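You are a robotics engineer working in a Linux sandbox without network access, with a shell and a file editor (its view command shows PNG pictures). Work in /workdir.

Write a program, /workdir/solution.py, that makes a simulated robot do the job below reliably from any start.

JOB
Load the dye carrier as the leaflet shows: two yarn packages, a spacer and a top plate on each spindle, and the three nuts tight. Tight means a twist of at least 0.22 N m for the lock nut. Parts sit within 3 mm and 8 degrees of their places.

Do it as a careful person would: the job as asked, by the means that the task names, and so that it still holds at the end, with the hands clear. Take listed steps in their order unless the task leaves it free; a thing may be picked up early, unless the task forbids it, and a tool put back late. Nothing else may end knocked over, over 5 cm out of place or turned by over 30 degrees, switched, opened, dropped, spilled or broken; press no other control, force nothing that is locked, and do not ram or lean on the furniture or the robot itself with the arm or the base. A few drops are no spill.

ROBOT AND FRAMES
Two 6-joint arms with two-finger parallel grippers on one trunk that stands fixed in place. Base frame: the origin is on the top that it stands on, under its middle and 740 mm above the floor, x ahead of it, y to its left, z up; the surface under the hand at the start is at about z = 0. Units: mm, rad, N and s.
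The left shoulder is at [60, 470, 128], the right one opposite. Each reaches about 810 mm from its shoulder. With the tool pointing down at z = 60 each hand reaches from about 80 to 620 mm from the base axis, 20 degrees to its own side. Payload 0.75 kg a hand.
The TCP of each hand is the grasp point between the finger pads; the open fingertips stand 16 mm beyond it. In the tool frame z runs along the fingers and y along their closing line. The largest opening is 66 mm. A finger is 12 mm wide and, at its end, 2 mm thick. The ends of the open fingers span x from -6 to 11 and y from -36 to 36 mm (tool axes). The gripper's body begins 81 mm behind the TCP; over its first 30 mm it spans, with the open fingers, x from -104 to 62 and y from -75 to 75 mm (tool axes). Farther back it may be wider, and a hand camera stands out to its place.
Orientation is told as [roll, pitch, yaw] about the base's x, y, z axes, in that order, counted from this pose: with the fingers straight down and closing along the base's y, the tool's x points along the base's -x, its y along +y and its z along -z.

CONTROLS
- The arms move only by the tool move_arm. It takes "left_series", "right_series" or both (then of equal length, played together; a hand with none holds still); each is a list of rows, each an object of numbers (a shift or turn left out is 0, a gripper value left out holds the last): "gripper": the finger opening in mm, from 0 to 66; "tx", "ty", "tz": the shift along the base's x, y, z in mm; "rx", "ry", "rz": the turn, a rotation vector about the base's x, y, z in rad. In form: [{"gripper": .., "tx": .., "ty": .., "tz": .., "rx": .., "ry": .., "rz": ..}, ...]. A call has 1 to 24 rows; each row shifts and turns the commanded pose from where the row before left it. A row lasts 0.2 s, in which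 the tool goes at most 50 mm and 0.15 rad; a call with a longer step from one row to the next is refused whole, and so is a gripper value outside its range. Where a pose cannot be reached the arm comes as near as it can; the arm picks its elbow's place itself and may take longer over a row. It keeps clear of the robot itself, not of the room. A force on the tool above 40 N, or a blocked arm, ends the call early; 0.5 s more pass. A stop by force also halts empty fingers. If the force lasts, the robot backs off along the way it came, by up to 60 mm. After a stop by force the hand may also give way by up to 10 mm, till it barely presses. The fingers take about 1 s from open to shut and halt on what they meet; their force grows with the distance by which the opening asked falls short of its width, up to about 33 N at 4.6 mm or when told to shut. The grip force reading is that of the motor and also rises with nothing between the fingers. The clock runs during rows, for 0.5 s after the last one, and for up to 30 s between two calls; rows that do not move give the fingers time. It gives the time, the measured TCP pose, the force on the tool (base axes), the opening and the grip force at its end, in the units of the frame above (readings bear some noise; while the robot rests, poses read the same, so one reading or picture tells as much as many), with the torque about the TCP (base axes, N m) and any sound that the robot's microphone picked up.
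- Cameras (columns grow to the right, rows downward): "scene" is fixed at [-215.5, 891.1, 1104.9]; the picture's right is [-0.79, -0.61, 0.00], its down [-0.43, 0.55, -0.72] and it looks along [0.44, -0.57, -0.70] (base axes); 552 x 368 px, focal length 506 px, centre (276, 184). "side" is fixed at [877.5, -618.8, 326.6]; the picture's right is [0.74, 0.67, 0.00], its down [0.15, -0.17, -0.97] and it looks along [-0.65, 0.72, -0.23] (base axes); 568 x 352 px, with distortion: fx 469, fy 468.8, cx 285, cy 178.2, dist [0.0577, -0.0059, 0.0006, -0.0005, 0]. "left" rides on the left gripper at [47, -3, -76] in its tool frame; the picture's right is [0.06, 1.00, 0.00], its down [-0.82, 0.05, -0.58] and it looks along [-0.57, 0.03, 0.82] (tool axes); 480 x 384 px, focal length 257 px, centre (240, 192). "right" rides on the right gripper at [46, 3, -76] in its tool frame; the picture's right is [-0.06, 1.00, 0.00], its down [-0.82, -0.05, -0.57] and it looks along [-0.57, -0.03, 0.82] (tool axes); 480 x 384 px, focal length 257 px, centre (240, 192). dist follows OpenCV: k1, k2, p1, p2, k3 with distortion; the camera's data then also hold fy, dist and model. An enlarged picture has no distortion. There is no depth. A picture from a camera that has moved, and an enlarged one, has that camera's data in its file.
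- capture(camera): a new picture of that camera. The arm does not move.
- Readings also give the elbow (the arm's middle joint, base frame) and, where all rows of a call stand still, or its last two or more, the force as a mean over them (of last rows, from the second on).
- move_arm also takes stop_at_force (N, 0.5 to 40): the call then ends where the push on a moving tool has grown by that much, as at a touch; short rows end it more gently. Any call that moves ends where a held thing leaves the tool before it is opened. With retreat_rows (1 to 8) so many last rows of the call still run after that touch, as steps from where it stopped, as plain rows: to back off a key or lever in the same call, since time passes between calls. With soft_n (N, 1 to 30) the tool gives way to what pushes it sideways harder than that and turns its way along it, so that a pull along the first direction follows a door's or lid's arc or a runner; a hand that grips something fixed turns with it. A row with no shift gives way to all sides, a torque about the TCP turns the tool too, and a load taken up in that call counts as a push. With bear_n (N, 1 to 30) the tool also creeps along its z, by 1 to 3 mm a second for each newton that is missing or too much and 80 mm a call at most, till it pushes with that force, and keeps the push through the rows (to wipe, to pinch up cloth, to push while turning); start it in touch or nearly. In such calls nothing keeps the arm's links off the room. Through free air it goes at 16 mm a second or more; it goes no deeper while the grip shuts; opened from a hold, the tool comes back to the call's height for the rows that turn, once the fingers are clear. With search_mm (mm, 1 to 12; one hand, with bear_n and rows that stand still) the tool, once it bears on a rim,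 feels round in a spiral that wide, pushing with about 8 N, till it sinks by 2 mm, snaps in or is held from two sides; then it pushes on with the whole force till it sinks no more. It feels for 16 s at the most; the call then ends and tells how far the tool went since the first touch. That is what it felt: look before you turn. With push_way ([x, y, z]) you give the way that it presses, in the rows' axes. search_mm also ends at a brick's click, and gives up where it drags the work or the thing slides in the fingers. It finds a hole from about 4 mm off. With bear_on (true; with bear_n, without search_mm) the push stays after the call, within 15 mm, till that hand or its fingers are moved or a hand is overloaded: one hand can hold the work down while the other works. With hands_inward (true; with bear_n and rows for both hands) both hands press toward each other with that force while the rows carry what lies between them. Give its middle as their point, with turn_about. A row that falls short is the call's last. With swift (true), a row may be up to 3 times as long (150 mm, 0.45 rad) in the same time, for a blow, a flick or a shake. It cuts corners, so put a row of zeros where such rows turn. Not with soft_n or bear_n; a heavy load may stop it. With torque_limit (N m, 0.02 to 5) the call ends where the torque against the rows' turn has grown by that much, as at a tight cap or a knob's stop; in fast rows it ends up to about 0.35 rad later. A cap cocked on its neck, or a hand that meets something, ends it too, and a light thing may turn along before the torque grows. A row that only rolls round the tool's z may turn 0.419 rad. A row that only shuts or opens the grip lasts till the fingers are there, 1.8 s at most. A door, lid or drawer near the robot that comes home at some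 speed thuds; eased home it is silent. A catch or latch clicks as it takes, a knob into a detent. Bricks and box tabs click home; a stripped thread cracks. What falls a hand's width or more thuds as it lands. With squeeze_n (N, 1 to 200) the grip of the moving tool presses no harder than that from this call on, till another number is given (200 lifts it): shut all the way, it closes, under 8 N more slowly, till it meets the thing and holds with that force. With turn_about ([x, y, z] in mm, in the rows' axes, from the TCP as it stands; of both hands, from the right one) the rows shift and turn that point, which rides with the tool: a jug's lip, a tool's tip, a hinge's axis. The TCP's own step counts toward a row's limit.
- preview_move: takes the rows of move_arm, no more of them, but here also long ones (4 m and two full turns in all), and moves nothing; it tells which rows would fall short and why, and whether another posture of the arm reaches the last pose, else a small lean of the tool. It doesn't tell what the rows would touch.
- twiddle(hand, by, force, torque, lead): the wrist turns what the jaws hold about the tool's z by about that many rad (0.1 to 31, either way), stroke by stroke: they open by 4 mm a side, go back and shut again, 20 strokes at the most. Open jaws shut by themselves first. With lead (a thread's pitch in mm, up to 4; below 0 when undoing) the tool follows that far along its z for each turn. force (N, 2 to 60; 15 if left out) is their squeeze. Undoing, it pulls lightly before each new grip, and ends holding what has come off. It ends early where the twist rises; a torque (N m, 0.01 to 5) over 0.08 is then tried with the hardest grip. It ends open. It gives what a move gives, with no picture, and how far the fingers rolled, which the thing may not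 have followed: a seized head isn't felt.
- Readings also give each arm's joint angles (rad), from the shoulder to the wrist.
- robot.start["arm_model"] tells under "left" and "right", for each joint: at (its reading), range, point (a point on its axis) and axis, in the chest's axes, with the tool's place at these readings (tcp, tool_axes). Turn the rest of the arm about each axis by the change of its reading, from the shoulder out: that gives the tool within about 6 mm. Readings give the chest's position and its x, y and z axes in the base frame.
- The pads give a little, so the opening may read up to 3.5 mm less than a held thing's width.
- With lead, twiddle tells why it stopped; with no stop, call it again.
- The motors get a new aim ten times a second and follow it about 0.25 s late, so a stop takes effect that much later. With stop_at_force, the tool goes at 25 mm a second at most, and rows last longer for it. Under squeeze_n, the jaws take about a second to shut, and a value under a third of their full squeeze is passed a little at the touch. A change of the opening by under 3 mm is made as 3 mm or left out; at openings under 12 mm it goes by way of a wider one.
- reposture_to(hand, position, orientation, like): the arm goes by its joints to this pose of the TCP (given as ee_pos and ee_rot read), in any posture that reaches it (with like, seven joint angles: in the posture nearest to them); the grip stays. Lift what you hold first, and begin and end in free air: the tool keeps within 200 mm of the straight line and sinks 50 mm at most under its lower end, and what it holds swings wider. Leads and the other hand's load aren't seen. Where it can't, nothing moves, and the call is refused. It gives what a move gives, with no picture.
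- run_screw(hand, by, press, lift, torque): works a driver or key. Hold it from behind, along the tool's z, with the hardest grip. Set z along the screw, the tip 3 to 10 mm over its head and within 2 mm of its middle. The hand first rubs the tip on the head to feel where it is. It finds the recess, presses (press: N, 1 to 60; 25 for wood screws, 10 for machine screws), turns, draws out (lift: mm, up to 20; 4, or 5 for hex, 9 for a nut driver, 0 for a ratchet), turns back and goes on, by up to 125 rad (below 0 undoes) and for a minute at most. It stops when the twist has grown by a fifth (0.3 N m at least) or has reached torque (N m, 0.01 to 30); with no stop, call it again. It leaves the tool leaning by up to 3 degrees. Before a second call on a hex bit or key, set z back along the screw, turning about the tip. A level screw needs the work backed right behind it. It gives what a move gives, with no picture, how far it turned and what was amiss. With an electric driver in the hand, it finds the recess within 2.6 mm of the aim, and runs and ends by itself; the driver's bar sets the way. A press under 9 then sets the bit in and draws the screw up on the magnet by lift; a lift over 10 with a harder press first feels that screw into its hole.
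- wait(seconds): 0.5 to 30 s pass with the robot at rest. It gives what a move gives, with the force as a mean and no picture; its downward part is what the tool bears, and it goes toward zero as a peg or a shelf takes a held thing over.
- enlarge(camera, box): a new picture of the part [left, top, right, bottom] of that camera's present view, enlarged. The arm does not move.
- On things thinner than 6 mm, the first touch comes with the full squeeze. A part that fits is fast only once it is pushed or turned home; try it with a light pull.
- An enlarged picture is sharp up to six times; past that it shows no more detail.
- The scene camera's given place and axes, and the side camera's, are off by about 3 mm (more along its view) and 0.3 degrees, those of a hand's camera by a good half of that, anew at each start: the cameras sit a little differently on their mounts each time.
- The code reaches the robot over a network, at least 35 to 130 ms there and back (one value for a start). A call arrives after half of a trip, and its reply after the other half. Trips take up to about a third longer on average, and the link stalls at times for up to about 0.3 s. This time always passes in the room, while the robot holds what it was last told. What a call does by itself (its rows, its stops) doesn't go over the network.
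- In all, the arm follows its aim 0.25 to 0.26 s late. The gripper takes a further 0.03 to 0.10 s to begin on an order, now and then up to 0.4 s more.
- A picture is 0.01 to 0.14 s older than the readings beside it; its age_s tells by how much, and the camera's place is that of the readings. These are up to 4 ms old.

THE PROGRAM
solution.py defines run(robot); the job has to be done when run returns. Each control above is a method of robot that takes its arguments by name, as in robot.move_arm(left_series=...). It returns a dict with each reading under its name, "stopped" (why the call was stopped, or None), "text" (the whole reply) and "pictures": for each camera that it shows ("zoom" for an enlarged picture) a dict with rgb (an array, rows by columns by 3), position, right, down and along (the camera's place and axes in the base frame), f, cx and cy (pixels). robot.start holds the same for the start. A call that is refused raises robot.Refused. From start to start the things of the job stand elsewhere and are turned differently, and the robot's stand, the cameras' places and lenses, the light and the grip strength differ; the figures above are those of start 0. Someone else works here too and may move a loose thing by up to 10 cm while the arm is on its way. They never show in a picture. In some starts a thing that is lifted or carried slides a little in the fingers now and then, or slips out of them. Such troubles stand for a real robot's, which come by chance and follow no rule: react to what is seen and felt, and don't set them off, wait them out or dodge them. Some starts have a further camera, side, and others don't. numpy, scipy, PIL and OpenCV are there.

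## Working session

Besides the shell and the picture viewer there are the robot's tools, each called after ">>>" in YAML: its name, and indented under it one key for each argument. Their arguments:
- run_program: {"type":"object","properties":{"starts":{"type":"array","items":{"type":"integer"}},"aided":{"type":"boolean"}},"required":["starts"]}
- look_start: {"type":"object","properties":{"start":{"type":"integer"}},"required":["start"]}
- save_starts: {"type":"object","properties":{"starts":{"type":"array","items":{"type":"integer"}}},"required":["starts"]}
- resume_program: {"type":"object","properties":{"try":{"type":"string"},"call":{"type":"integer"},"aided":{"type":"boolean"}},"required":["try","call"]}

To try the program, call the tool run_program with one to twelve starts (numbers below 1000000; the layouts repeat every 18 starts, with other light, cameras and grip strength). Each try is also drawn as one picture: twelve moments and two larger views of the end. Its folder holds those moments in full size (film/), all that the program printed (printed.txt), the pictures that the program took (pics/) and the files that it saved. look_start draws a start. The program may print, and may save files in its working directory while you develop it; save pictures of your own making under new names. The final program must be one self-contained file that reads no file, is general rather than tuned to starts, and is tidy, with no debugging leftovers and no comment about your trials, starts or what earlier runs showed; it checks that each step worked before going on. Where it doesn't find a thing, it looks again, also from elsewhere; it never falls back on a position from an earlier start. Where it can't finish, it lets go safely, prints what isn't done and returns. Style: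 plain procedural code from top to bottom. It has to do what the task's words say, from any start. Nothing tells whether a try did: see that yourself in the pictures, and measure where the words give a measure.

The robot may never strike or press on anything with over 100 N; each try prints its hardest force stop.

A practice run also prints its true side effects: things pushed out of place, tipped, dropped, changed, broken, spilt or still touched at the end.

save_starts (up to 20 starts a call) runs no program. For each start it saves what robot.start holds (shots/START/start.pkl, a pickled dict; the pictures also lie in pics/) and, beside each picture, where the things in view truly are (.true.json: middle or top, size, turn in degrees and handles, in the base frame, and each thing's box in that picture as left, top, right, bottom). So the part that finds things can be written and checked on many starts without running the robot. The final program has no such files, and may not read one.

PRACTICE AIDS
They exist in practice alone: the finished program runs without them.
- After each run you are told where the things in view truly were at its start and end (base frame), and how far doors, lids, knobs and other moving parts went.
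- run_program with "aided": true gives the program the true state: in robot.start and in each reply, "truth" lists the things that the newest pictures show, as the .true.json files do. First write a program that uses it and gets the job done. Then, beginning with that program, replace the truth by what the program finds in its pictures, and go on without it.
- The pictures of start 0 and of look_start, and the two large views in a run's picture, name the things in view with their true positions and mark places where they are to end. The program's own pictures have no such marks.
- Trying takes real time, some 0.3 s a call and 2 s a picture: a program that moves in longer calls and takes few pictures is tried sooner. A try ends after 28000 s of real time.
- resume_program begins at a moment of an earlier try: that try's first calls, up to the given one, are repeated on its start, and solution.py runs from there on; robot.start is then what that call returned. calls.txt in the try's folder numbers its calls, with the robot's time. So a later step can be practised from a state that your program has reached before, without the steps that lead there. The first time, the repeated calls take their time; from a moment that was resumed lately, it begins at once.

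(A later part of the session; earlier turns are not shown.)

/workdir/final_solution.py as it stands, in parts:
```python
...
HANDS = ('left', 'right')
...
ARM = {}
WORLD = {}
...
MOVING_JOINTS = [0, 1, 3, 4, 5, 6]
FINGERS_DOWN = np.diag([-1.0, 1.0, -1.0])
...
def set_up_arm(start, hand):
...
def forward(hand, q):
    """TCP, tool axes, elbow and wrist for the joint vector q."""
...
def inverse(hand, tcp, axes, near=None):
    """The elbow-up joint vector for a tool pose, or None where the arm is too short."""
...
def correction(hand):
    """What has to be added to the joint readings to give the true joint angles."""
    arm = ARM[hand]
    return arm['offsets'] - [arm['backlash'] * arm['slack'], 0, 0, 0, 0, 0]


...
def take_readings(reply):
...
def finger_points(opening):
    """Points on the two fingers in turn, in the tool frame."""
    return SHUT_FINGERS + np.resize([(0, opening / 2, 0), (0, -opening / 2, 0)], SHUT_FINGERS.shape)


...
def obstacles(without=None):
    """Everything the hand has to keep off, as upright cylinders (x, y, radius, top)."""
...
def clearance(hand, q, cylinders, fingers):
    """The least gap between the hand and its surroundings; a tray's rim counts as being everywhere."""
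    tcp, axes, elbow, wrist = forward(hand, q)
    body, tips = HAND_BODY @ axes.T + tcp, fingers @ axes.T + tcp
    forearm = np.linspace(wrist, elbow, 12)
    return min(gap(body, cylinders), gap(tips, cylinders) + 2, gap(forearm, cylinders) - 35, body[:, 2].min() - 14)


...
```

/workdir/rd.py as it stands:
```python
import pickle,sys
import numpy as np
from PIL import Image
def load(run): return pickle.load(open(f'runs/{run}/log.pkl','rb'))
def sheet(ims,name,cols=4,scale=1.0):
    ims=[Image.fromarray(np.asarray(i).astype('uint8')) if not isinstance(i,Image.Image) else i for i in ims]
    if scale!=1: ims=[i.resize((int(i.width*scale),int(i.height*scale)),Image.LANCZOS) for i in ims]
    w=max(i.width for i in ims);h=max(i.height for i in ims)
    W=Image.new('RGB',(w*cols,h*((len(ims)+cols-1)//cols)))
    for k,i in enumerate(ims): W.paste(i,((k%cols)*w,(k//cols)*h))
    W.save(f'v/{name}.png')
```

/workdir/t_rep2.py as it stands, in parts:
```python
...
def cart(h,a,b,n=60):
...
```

```bash
cd /workdir; export PYTHONPATH=$PYTHONPATH:/workdir OMP_NUM_THREADS=1; cat > t_rep4.py <<'E'
from dv import *
exec(open('t_rep2.py').read().split('rows=[]')[0])
L=load('030_start6007');h='right'
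for x in HANDS: set_up_arm(L[0][2],x)
print(L[160][0],L[160][2].get('t'),L[161][0],L[161][2].get('t'),L[162][2]['t'],L[162][1])
def show(n,q):
    t,ax,e,w=forward(h,np.array(q));print(n,np.array(q),t,'z',ax[:,2],'y',ax[:,1],'euler',Rotation.from_matrix(ax@FINGERS_DOWN).as_euler('xyz'),'wrist',w)
for a,b,s in (([1.05,.28,1.76,.44,1.47,.88],[.95,.19,1.91,.66,1.42,-2.22],[1.,.04,2.06,.59,1.13,-1.84]),
  ([.96,-.15,2.25,-.53,.85,-1.85],[1.025,-.295,1.933,.262,.954,2.723],[1.049,.22,1.674,-.36,1.637,-.658])):
    a,b=np.array(a),np.array(b)
    show('a',a);show('b',b);show('s',s)
    P=cart(h,a,b,20)
    for q in P[::2]: show('  c',q)
E
python3 t_rep4.py | cut -c1-260
```

```text
wait 717.3 capture None 735.0 {'hand': 'right', 'position': [150.59519825499171, -138.1879633601757, 110.92044010691305], 'orientation': [-0.015598096613150148, -0.7176800506674362, 2.9448916111262515], 'like': [0.9457888260063936, 0.1866957030243665, 0.0, 1.9
a [1.05 0.28 1.76 0.44 1.47 0.88] [ 158.01 -129.22   94.8 ] z [-0.53 -0.06 -0.85] y [-0.05  1.   -0.04] euler [-0.05  0.56  0.03] wrist [ 262.95 -116.36  264.23]
b [ 0.95  0.19  1.91  0.66  1.42 -2.22] [ 148.48 -138.3   110.13] z [-0.65  0.14 -0.75] y [-0.2  -0.98 -0.  ] euler [-0.01 -0.72  2.94] wrist [ 277.69 -165.73  259.92]
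s [ 1.    0.04  2.06  0.59  1.13 -1.84] [ 152.87 -139.52  101.37] z [-0.43  0.26 -0.86] y [-0.55 -0.84  0.02] euler [ 0.02 -0.53  2.55] wrist [ 238.63 -191.95  273.95]
  c [1.05 0.28 1.76 0.44 1.47 0.88] [ 158.01 -129.22   94.8 ] z [-0.53 -0.06 -0.85] y [-0.05  1.   -0.04] euler [-0.05  0.56  0.03] wrist [ 262.95 -116.36  264.23]
  c [1.05 0.25 1.79 0.44 1.43 0.59] [ 157.06 -130.12   96.33] z [-0.51 -0.03 -0.86] y [-0.29  0.95  0.13] euler [0.15 0.51 0.37] wrist [ 258.12 -123.17  268.45]
  c [1.05 0.22 1.82 0.45 1.39 0.29] [ 156.1  -131.03   97.86] z [-0.49  0.   -0.87] y [-0.5   0.82  0.28] euler [0.32 0.42 0.68] wrist [ 254.81 -131.09  271.48]
  c [ 1.04  0.19  1.85  0.47  1.36 -0.02] [ 155.15 -131.94   99.4 ] z [-0.49  0.04 -0.87] y [-0.67  0.62  0.41] euler [0.44 0.28 0.96] wrist [ 253.23 -139.52  273.2 ]
  c [ 1.03  0.17  1.88  0.5   1.34 -0.33] [ 154.2  -132.85  100.93] z [-0.5   0.07 -0.86] y [-0.79  0.36  0.49] euler [0.51 0.12 1.21] wrist [ 253.44 -147.8   273.6 ]
  c [ 1.02  0.16  1.91  0.53  1.32 -0.65] [ 153.24 -133.76  102.46] z [-0.51  0.11 -0.85] y [-0.85  0.07  0.52] euler [ 0.55 -0.05  1.45] wrist [ 255.32 -155.29  272.76]
  c [ 1.    0.15  1.92  0.57  1.32 -0.97] [ 152.29 -134.66  104.  ] z [-0.53  0.13 -0.84] y [-0.84 -0.22  0.5 ] euler [ 0.54 -0.23  1.69] wrist [ 258.64 -161.42  270.91]
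  c [ 0.98  0.15  1.93  0.6   1.33 -1.29] [ 151.34 -135.57  105.53] z [-0.56  0.15 -0.82] y [-0.76 -0.49  0.43] euler [ 0.48 -0.4   1.94] wrist [ 263.02 -165.73  268.33]
  c [ 0.97  0.16  1.93  0.63  1.35 -1.61] [ 150.38 -136.48  107.06] z [-0.59  0.16 -0.79] y [-0.62 -0.72  0.31] euler [ 0.38 -0.55  2.23] wrist [ 268.01 -167.93  265.37]
  c [ 0.96  0.17  1.92  0.65  1.38 -1.92] [ 149.43 -137.39  108.6 ] z [-0.62  0.15 -0.77] y [-0.43 -0.89  0.17] euler [ 0.21 -0.66  2.56] wrist [ 273.07 -167.9   262.44]
  c [ 0.95  0.19  1.91  0.66  1.42 -2.22] [ 148.48 -138.3   110.13] z [-0.65  0.14 -0.75] y [-0.2  -0.98 -0.  ] euler [-0.01 -0.72  2.94] wrist [ 277.69 -165.73  259.92]
a [ 0.96 -0.15  2.25 -0.53  0.85 -1.85] [ 306.57 -250.21  103.8 ] z [ 0.45 -0.02 -0.89] y [-0.02 -1.    0.01] euler [0.01 0.47 3.13] wrist [ 216.66 -246.38  282.09]
b [ 1.02 -0.29  1.93  0.26  0.95  2.72] [ 218.04 -128.66  247.46] z [ 0.09  0.56 -0.82] y [ 0.98 -0.21 -0.03] euler [-0.04  0.6  -1.8 ] wrist [ 199.76 -240.05  412.22]
s [ 1.05  0.22  1.67 -0.36  1.64 -0.66] [ 288.56 -213.48  139.86] z [ 0.13 -0.49 -0.86] y [-0.98 -0.19 -0.03] euler [-0.04  0.53  1.74] wrist [ 263.47 -116.28  312.51]
  c [ 0.96 -0.15  2.25 -0.53  0.85 -1.85] [ 306.57 -250.21  103.8 ] z [ 0.45 -0.02 -0.89] y [-0.02 -1.    0.01] euler [0.01 0.47 3.13] wrist [ 216.66 -246.38  282.09]
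  c [ 1.04 -0.    2.02 -0.49  1.21 -1.42] [ 297.71 -238.06  118.17] z [ 0.35 -0.26 -0.9 ] y [-0.48 -0.87  0.06] euler [0.07 0.45 2.67] wrist [ 227.01 -186.12  297.58]
  c [ 1.03  0.15  1.78 -0.36  1.53 -1.07] [ 288.86 -225.9   132.53] z [ 0.16 -0.43 -0.89] y [-0.83 -0.54  0.11] euler [0.13 0.46 2.21] wrist [ 257.63 -140.46  310.32]
  c [ 0.98  0.27  1.57 -0.2   1.78 -0.72] [ 280.01 -213.75  146.9 ] z [-0.1  -0.48 -0.87] y [-0.98 -0.09  0.16] euler [0.18 0.49 1.74] wrist [ 299.23 -117.27  320.7 ]
  c [ 0.9   0.34  1.44  0.01  1.93 -0.31] [ 271.16 -201.59  161.26] z [-0.34 -0.41 -0.84] y [-0.9   0.39  0.18] euler [0.21 0.53 1.27] wrist [ 339.95 -119.14  329.65]
  c [0.82 0.33 1.42 0.25 1.96 0.12] [ 262.3  -189.44  175.63] z [-0.53 -0.23 -0.82] y [-0.61  0.77  0.17] euler [0.21 0.59 0.78] wrist [ 368.12 -142.78  338.45]
  c [0.74 0.26 1.5  0.46 1.86 0.55] [ 253.45 -177.28  189.99] z [-0.61  0.01 -0.79] y [-0.17  0.97  0.15] euler [0.18 0.63 0.28] wrist [ 375.04 -179.77  348.41]
  c [0.7  0.12 1.65 0.61 1.67 0.96] [ 244.6  -165.13  204.36] z [-0.56  0.27 -0.78] y [0.31 0.95 0.1 ] euler [ 0.13  0.66 -0.24] wrist [ 357.   -218.54  360.56]
  c [ 0.72 -0.05  1.81  0.68  1.42  1.39] [ 235.74 -152.97  218.73] z [-0.4   0.47 -0.78] y [0.72 0.69 0.05] euler [ 0.06  0.67 -0.77] wrist [ 316.16 -247.13  375.42]
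  c [ 0.82 -0.21  1.92  0.6   1.14  1.94] [ 226.89 -140.81  233.09] z [-0.17  0.58 -0.8 ] y [ 0.96  0.28 -0.  ] euler [-0.    0.64 -1.29] wrist [ 260.04 -255.94  392.88]
  c [ 1.02 -0.29  1.93  0.26  0.95  2.72] [ 218.04 -128.66  247.46] z [ 0.09  0.56 -0.82] y [ 0.98 -0.21 -0.03] euler [-0.04  0.6  -1.8 ] wrist [ 199.76 -240.05  412.22]
```

```bash
cd /workdir; export PYTHONPATH=$PYTHONPATH:/workdir OMP_NUM_THREADS=1; cat > t_rep5.py <<'E'
from dv import *
V=np.array([.9,.9,.9,.9,.9,1.42])
eul=lambda ax:Rotation.from_matrix(ax@FINGERS_DOWN).as_euler('xyz')
def cart(h,a,b,n=50):
    A,B=forward(h,a),forward(h,b);e,f=eul(A[1]),eul(B[1])
    for w in (0,-2*np.pi,2*np.pi):
        P=[a]
        for t in np.linspace(0,1,n+1)[1:]:
            q=inverse(h,A[0]+t*(B[0]-A[0]),Rotation.from_euler('xyz',e+t*(f+[0,0,w]-e)).as_matrix()@FINGERS_DOWN,P[-1])
            if q is None: break
            P.append(q)
        if len(P)==n+1 and abs(P[-1]-b).max()<.05: return np.array(P),w
    return None,None
if __name__=='__main__':
    L=load('033_start50012')
    for x in HANDS: set_up_arm(L[0][2],x)
    rows=pickle.load(open('v/rep.pkl','rb'));out=[]
    for took,tj,_,_,prev,run,i,a,b,h in rows:
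        P,w=cart(h,a,b)
        if P is None: continue
        d=abs(np.diff(P,axis=0))/V
        lim=ARM[h]['limits'];m=min((P-lim[:,0]).min(),(lim[:,1]-P).min())
        out.append((took-.85,tj,d.max(axis=1).sum(),d.sum(axis=0).max(),d.max()*len(d),m,w,prev,run,i,a,b))
    print(len(rows),len(out))
    R=[r for r in out if r[7]=='reposture_to']
    for r in sorted(R,key=lambda r:r[1]-r[3])[:12]: print('took %.2f joint %.2f seg %.2f arc %.2f peak %.2f margin %.2f w %.1f'%r[:7],*r[7:])
    print()
    for r in sorted(R,key=lambda r:r[1]-r[2])[:25]: print('took %.2f joint %.2f seg %.2f arc %.2f peak %.2f margin %.2f w %.1f'%r[:7],*r[7:])
    print()
    for r in sorted(out,key=lambda r:r[1]-r[3])[:12]: print('took %.2f joint %.2f seg %.2f arc %.2f peak %.2f margin %.2f w %.1f'%r[:7],*r[7:])
E
python3 t_rep5.py | cut -c1-220
```

```text
1427 1388
took 1.45 joint 1.43 seg 1.85 arc 1.43 peak 5.03 margin 0.33 w 0.0 reposture_to 022_start41 130 [-0.97  0.58  0.67 -0.19  1.27 -2.73] [ 0.08  0.03  1.95 -0.56  1.26 -1.23]
took 0.65 joint 0.68 seg 0.74 arc 0.68 peak 1.28 margin 0.34 w 0.0 reposture_to 024_start80 109 [-0.54 -0.03  1.66 -0.4   1.15 -2.25] [-1.    0.34  1.05 -0.46  1.45 -2.13]
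took 1.15 joint 1.22 seg 1.22 arc 1.22 peak 2.29 margin 0.28 w 0.0 reposture_to 022_start48 274 [-1.06 -0.33  1.92 -0.33  1.43 -1.64] [-1.03  0.51  0.82 -0.58  1.82 -1.67]
took 2.75 joint 2.74 seg 2.83 arc 2.74 peak 3.42 margin -0.11 w 0.0 reposture_to 024_start86 420 [1.1  0.49 0.63 0.13 1.5  2.9 ] [ 0.57  0.49  1.3  -0.42  1.64 -0.98]
took 0.55 joint 0.50 seg 0.50 arc 0.50 peak 0.74 margin 0.16 w 0.0 reposture_to 024_start78 478 [1.11 0.6  0.65 0.15 1.23 2.89] [1.09 0.38 1.1  0.2  0.98 2.81]
took 0.95 joint 0.96 seg 1.01 arc 0.96 peak 1.25 margin 0.20 w 0.0 reposture_to 024_start80 481 [ 0.84 -0.1   1.61  0.6   1.74  1.38] [1.14 0.05 1.56 0.22 1.02 2.74]
took 2.55 joint 2.52 seg 2.54 arc 2.52 peak 3.76 margin 0.20 w 0.0 reposture_to 022_start48 409 [1.07 0.01 1.48 0.2  1.13 2.85] [ 0.72  0.25  1.74 -0.38  1.53 -0.72]
took 1.05 joint 1.05 seg 1.14 arc 1.05 peak 1.44 margin 0.09 w 6.3 reposture_to 022_start51 227 [ 0.61  0.3   1.13 -0.58  2.11 -1.07] [ 1.16  0.35  1.2  -0.44  1.17 -2.29]
took 1.55 joint 1.53 seg 2.00 arc 1.53 peak 5.01 margin 0.37 w 0.0 reposture_to 022_start51 644 [-0.02 -0.57  2.   -0.02  1.68  0.04] [-0.97  0.64  0.62  0.36  1.4  -0.69]
took 2.05 joint 1.97 seg 2.07 arc 1.97 peak 3.17 margin 0.03 w -6.3 reposture_to 023_start63 299 [-0.42 -0.03  1.42 -0.05  2.16  0.08] [-1.05  0.33  1.15  0.1   1.09  2.88]
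took 1.85 joint 1.88 seg 2.18 arc 1.88 peak 6.21 margin 0.18 w 0.0 reposture_to 023_start67 554 [0.92 0.56 0.54 0.16 1.48 2.74] [ 1.16 -0.01  2.11 -0.02  1.62  0.07]
took 2.05 joint 2.10 seg 2.10 arc 2.10 peak 3.26 margin 0.07 w 0.0 reposture_to 024_start75 565 [1.04 0.22 1.17 0.15 1.23 2.98] [-0.02 -0.59  1.99  0.04  1.72  0.  ]

took 1.95 joint 1.83 seg 2.52 arc 1.83 peak 3.78 margin 0.07 w -6.3 reposture_to 024_start75 499 [ 1.2   0.5   0.64 -0.1   1.36 -2.58] [-0.02 -0.6   1.98  0.04  1.73  0.02]
took 2.55 joint 2.00 seg 2.60 arc 2.00 peak 4.44 margin 0.07 w -6.3 reposture_to 024_start78 160 [ 0.01 -0.56  1.98  0.02  1.79 -0.05] [-1.22  0.7   0.55  0.22  1.32  2.78]
took 1.95 joint 1.87 seg 2.47 arc 1.87 peak 3.36 margin 0.02 w 6.3 reposture_to 024_start72 601 [-0.03 -0.58  1.99  0.06  1.75  0.  ] [ 1.29  0.32  1.2  -0.23  1.11 -2.65]
took 2.15 joint 1.94 seg 2.53 arc 1.94 peak 3.74 margin 0.02 w 6.3 reposture_to 024_start78 501 [ 0.01 -0.58  1.98  0.01  1.74 -0.03] [ 1.25  0.42  1.07 -0.23  0.99 -2.78]
took 3.35 joint 3.38 seg 3.92 arc 3.38 peak 4.82 margin -0.17 w 6.3 reposture_to 024_start88 463 [1.19 0.28 0.94 0.18 1.4  2.74] [ 0.69 -0.09  2.18 -0.58  0.69 -2.06]
took 1.15 joint 1.19 seg 1.72 arc 1.19 peak 2.85 margin 0.26 w 6.3 reposture_to 023_start67 366 [ 0.03 -0.58  1.98 -0.07  1.72  0.  ] [ 1.07  0.24  1.8  -0.79  0.87 -1.69]
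took 3.45 joint 3.39 seg 3.91 arc 3.39 peak 5.47 margin -0.29 w -6.3 reposture_to 023_start61 512 [ 1.11  0.18  1.37 -0.1   1.03 -2.84] [ 0.44 -0.28  1.89  0.52  1.27  1.97]
took 2.05 joint 2.04 seg 2.54 arc 2.04 peak 7.18 margin 0.15 w 0.0 reposture_to 024_start89 671 [-0.01 -0.58  1.98  0.03  1.71  0.  ] [-1.05  0.66  0.48  0.03  1.96 -2.9 ]
took 2.15 joint 2.04 seg 2.54 arc 2.04 peak 6.07 margin 0.16 w 6.3 reposture_to 024_start72 870 [-0.03 -0.58  1.98  0.06  1.75  0.  ] [ 1.05  0.6   0.59  0.06  1.96 -2.9 ]
took 1.55 joint 1.63 seg 2.11 arc 1.63 peak 7.10 margin 0.35 w 0.0 reposture_to 023_start67 618 [ 0.   -0.56  1.96 -0.    1.72  0.05] [-0.98  0.68  0.49  0.36  1.85 -1.21]
took 1.75 joint 1.64 seg 2.13 arc 1.64 peak 6.44 margin 0.39 w 0.0 reposture_to 023_start63 495 [ 0.02 -0.57  1.99 -0.05  1.74 -0.02] [-0.95  0.7   0.51  0.33  1.51 -0.74]
took 2.15 joint 2.05 seg 2.53 arc 2.05 peak 6.82 margin 0.10 w 0.0 reposture_to 024_start78 548 [ 0.   -0.56  1.98  0.03  1.79 -0.05] [-0.93  0.65  0.51  0.03  2.03 -2.96]
took 1.45 joint 1.51 seg 1.98 arc 1.51 peak 4.89 margin 0.38 w 0.0 reposture_to 022_start51 595 [-0.02 -0.58  1.99 -0.02  1.69  0.03] [-0.96  0.64  0.63  0.35  1.4  -0.69]
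took 1.55 joint 1.53 seg 2.00 arc 1.53 peak 5.01 margin 0.37 w 0.0 reposture_to 022_start51 644 [-0.02 -0.57  2.   -0.02  1.68  0.04] [-0.97  0.64  0.62  0.36  1.4  -0.69]
took 2.15 joint 2.04 seg 2.51 arc 2.04 peak 7.00 margin 0.14 w 0.0 reposture_to 022_start41 817 [-0.04 -0.58  1.98  0.09  1.72 -0.01] [-0.97  0.65  0.51  0.09  1.97 -2.92]
took 2.35 joint 2.05 seg 2.50 arc 2.05 peak 5.65 margin 0.14 w 6.3 reposture_to 022_start37 613 [-0.01 -0.57  1.97  0.03  1.74 -0.01] [ 1.1   0.6   0.61  0.03  1.94 -2.91]
took 2.55 joint 2.63 seg 3.08 arc 2.63 peak 3.92 margin -0.13 w -6.3 reposture_to 024_start72 525 [ 1.02  0.53  0.58 -0.07  1.48 -2.95] [0.84 0.28 1.66 0.45 1.55 0.79]
took 2.05 joint 2.05 seg 2.49 arc 2.05 peak 6.40 margin 0.11 w 0.0 reposture_to 024_start76 611 [ 0.01 -0.57  1.97 -0.04  1.71 -0.03] [-1.    0.65  0.49 -0.04  1.95 -2.94]
took 1.65 joint 1.63 seg 2.07 arc 1.63 peak 6.50 margin 0.44 w 0.0 reposture_to 022_start41 816 [ 0.85  0.69  0.5  -0.02  1.61  0.17] [-0.01 -0.58  1.97  0.02  1.76  0.04]
took 2.05 joint 2.04 seg 2.47 arc 2.04 peak 6.56 margin 0.17 w 6.3 reposture_to 022_start51 1130 [-0.02 -0.58  2.   -0.02  1.78  0.06] [ 0.9   0.65  0.52 -0.02  2.03 -2.84]
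took 2.05 joint 2.04 seg 2.47 arc 2.04 peak 6.31 margin 0.14 w 0.0 reposture_to 024_start72 673 [ 0.02 -0.57  1.97 -0.04  1.74 -0.01] [-0.88  0.65  0.49 -0.05  1.99 -2.91]
took 1.95 joint 1.99 seg 2.41 arc 1.99 peak 3.62 margin 0.16 w -6.3 reposture_to 024_start75 226 [ 1.12  0.22  1.33 -0.1   1.05 -2.81] [-0.02 -0.58  1.98  0.03  1.73  0.02]
took 1.45 joint 1.43 seg 1.85 arc 1.43 peak 5.03 margin 0.33 w 0.0 reposture_to 022_start41 130 [-0.97  0.58  0.67 -0.19  1.27 -2.73] [ 0.08  0.03  1.95 -0.56  1.26 -1.23]
took 2.05 joint 2.05 seg 2.47 arc 2.05 peak 6.29 margin 0.20 w 6.3 reposture_to 022_start48 749 [ 0.02 -0.57  1.96  0.01  1.73  0.06] [ 1.07  0.63  0.53  0.01  1.96 -2.85]
took 1.95 joint 1.99 seg 2.41 arc 1.99 peak 3.65 margin 0.18 w -6.3 reposture_to 024_start72 282 [ 1.09  0.18  1.4  -0.08  1.05 -2.82] [-0.03 -0.58  1.97  0.06  1.75  0.01]

took 4.95 joint 1.96 seg 2.75 arc 2.22 peak 4.57 margin -0.04 w 0.0 move_arm 024_start86 535 [ 0.56 -0.21  2.47  1.07  0.78  1.36] [ 1.28 -0.34  2.45 -0.59  0.76 -1.42]
took 5.65 joint 1.06 seg 1.47 arc 1.06 peak 2.87 margin 0.39 w 0.0 capture 024_start86 68 [-0.95  0.48  1.01 -0.41  1.23 -2.28] [-0.   -0.03  1.97 -0.62  0.87 -1.73]
took 4.75 joint 1.33 seg 1.99 arc 1.34 peak 4.17 margin 0.25 w 0.0 move_arm 024_start88 580 [ 1.09  0.57  0.76 -0.04  1.83 -0.07] [ 0.01 -0.57  1.96 -0.04  1.74  0.04]
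took 3.55 joint 1.24 seg 1.93 arc 1.24 peak 3.57 margin 0.24 w 0.0 move_arm 022_start37 654 [ 1.1   0.51  0.86  0.02  1.79 -0.09] [-0.02 -0.58  1.97  0.03  1.74 -0.  ]
took 1.45 joint 1.43 seg 1.85 arc 1.43 peak 5.03 margin 0.33 w 0.0 reposture_to 022_start41 130 [-0.97  0.58  0.67 -0.19  1.27 -2.73] [ 0.08  0.03  1.95 -0.56  1.26 -1.23]
took 1.85 joint 1.60 seg 2.24 arc 1.60 peak 6.54 margin 0.23 w 0.0 capture 023_start61 5 [-1.11  0.68  0.54  0.    1.93 -1.11] [ 0.   -0.57  1.98  0.    1.72  0.  ]
took 1.75 joint 1.79 seg 2.42 arc 1.79 peak 10.24 margin 0.20 w 0.0 move_arm 024_start75 1275 [-1.08  0.78  0.37 -0.05  2.    0.37] [ 0.03 -0.58  1.98 -0.05  1.72 -0.02]
took 1.65 joint 0.89 seg 0.89 arc 0.89 peak 2.30 margin 0.04 w 0.0 capture 023_start67 193 [ 0.92  0.53  1.34 -0.32  1.84 -0.42] [ 0.92  0.52  0.54 -0.53  2.16 -0.73]
took 5.25 joint 0.67 seg 0.67 arc 0.67 peak 1.32 margin 0.13 w 0.0 capture 024_start76 364 [ 1.12  0.4   1.15 -0.14  1.07 -2.87] [ 1.12  0.52  0.55 -0.12  1.52 -2.93]
took 3.35 joint 0.43 seg 0.47 arc 0.43 peak 1.03 margin 0.16 w 0.0 capture 022_start37 526 [1.1  0.56 0.9  0.2  1.14 2.83] [1.1  0.52 0.51 0.19 1.51 2.89]
took 0.65 joint 0.68 seg 0.74 arc 0.68 peak 1.28 margin 0.34 w 0.0 reposture_to 024_start80 109 [-0.54 -0.03  1.66 -0.4   1.15 -2.25] [-1.    0.34  1.05 -0.46  1.45 -2.13]
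took 1.75 joint 0.34 seg 0.34 arc 0.34 peak 0.63 margin 0.01 w 0.0 move_arm 024_start75 479 [1.11 0.58 0.83 0.2  1.2  3.05] [1.11 0.59 0.53 0.19 1.44 3.04]
```

```bash
cd /workdir; export PYTHONPATH=$PYTHONPATH:/workdir OMP_NUM_THREADS=1; cat > t_rep6.py <<'E'
from t_rep5 import *
import dv
from collections import Counter
n=0;bad=[];C=Counter()
for run in ['033_start50012']+[r.split('/')[1] for r in sorted(glob.glob('runs/02[34]_*'))]:
    L=load(run);S=pickle.load(open(f'runs/{run}/states.pkl','rb'));t=0
    for i,(nm,k,r) in enumerate(L):
        if i in S:
            a_,w_=copy.deepcopy(S[i]);ARM.clear();ARM.update(a_);WORLD.clear();WORLD.update(w_)
        if nm=='reposture_to' and i>43 and not r['stopped']:
            h=k['hand'];a=ARM[h]['joints'].copy();b=np.array(r[h+'_joint angles'])[MOVING_JOINTS]*ARM[h]['signs']
            P,w=cart(h,a,b);C['all']+=1
            if P is None: C['no euler path']+=1
            else:
                cyl=obstacles();fp=finger_points(ARM[h]['opening']);o=correction(h)
                ce=min(clearance(h,q+o,cyl,fp) for q in P[2:-2]);cj=min(clearance(h,q+o,cyl,fp) for q in np.linspace(a,b,51)[2:-2])
                if ce<min(cj-3,25): C['closer']+=1
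                if ce<min(cj-3,8): print(run,i,'euler %.0f joint %.0f'%(ce,cj),'took %.2f tj %.2f'%(r['t']-t-.85,(abs(b-a)/V).max()),L[i-1][0],a,b,bool(ARM[h]['held']))
        if ARM and i>4 and 'left_joint angles' in r: take_readings(r)
        t=r.get('t') or t
print(C)
E
time python3 t_rep6.py | cut -c1-220
```

```text
033_start50012 179 euler 7 joint 12 took 2.05 tj 1.54 capture [ 0.52  0.15  1.87  0.03  1.65 -0.17] [0.96 0.29 1.3  0.52 1.34 2.01] True
033_start50012 223 euler 5 joint 41 took 3.65 tj 3.21 capture [ 0.97 -0.15  2.25 -0.53  0.85 -1.85] [ 1.02 -0.27  1.94  0.27  0.96  2.71] True
023_start56 68 euler -1 joint 16 took 6.75 tj 3.41 capture [-0.89  0.11  1.57 -0.11  0.94 -2.87] [-0.78 -0.13  2.12  0.56  0.84  1.97] False
023_start63 445 euler 2 joint 13 took 4.75 tj 3.24 capture [0.69 0.03 2.04 0.59 0.86 1.75] [ 1.1   0.32  1.28 -0.14  1.07 -2.85] True
024_start72 525 euler 3 joint 16 took 2.55 tj 2.63 reposture_to [ 1.02  0.53  0.58 -0.07  1.48 -2.95] [0.84 0.31 1.66 0.45 1.55 0.78] False
024_start75 190 euler 1 joint 31 took 2.05 tj 2.12 reposture_to [ 1.18  0.61  0.58 -0.06  1.46 -2.98] [0.66 0.35 1.61 0.04 1.72 0.03] False
024_start78 249 euler 5 joint 24 took 4.65 tj 1.23 capture [-0.99  0.26  1.36  0.19  1.13  2.74] [-0.74 -0.71  2.46  0.54  1.26  1.81] False
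024_start80 207 euler 6 joint 41 took 3.85 tj 3.20 capture [ 0.97 -0.15  2.24 -0.53  0.85 -1.85] [ 1.03 -0.25  1.91  0.24  1.01  2.69] True
024_start86 243 euler 2 joint 21 took 4.65 tj 1.24 capture [-0.96  0.47  1.03 -0.42  1.21 -2.28] [-0.27 -0.11  2.15 -0.62  0.87 -1.73] False
024_start86 462 euler 7 joint 35 took 3.85 tj 3.12 capture [ 0.4  -0.19  2.27  0.62  0.93  1.61] [ 1.09  0.02  1.66 -0.14  1.03 -2.81] True
024_start86 535 euler 0 joint 36 took 4.95 tj 1.96 move_arm [ 0.56 -0.21  2.47  1.07  0.78  1.36] [ 1.28 -0.33  2.46 -0.58  0.76 -1.42] False
024_start88 140 euler 3 joint 13 took 2.15 tj 1.75 capture [ 0.91  0.25  1.75 -0.24  1.66 -0.34] [ 1.18  0.01  1.64 -0.2   1.   -2.83] True
Counter({'all': 815, 'closer': 49, 'no euler path': 29})
real	1m10.665s
user	1m2.688s
sys	0m7.506s
```

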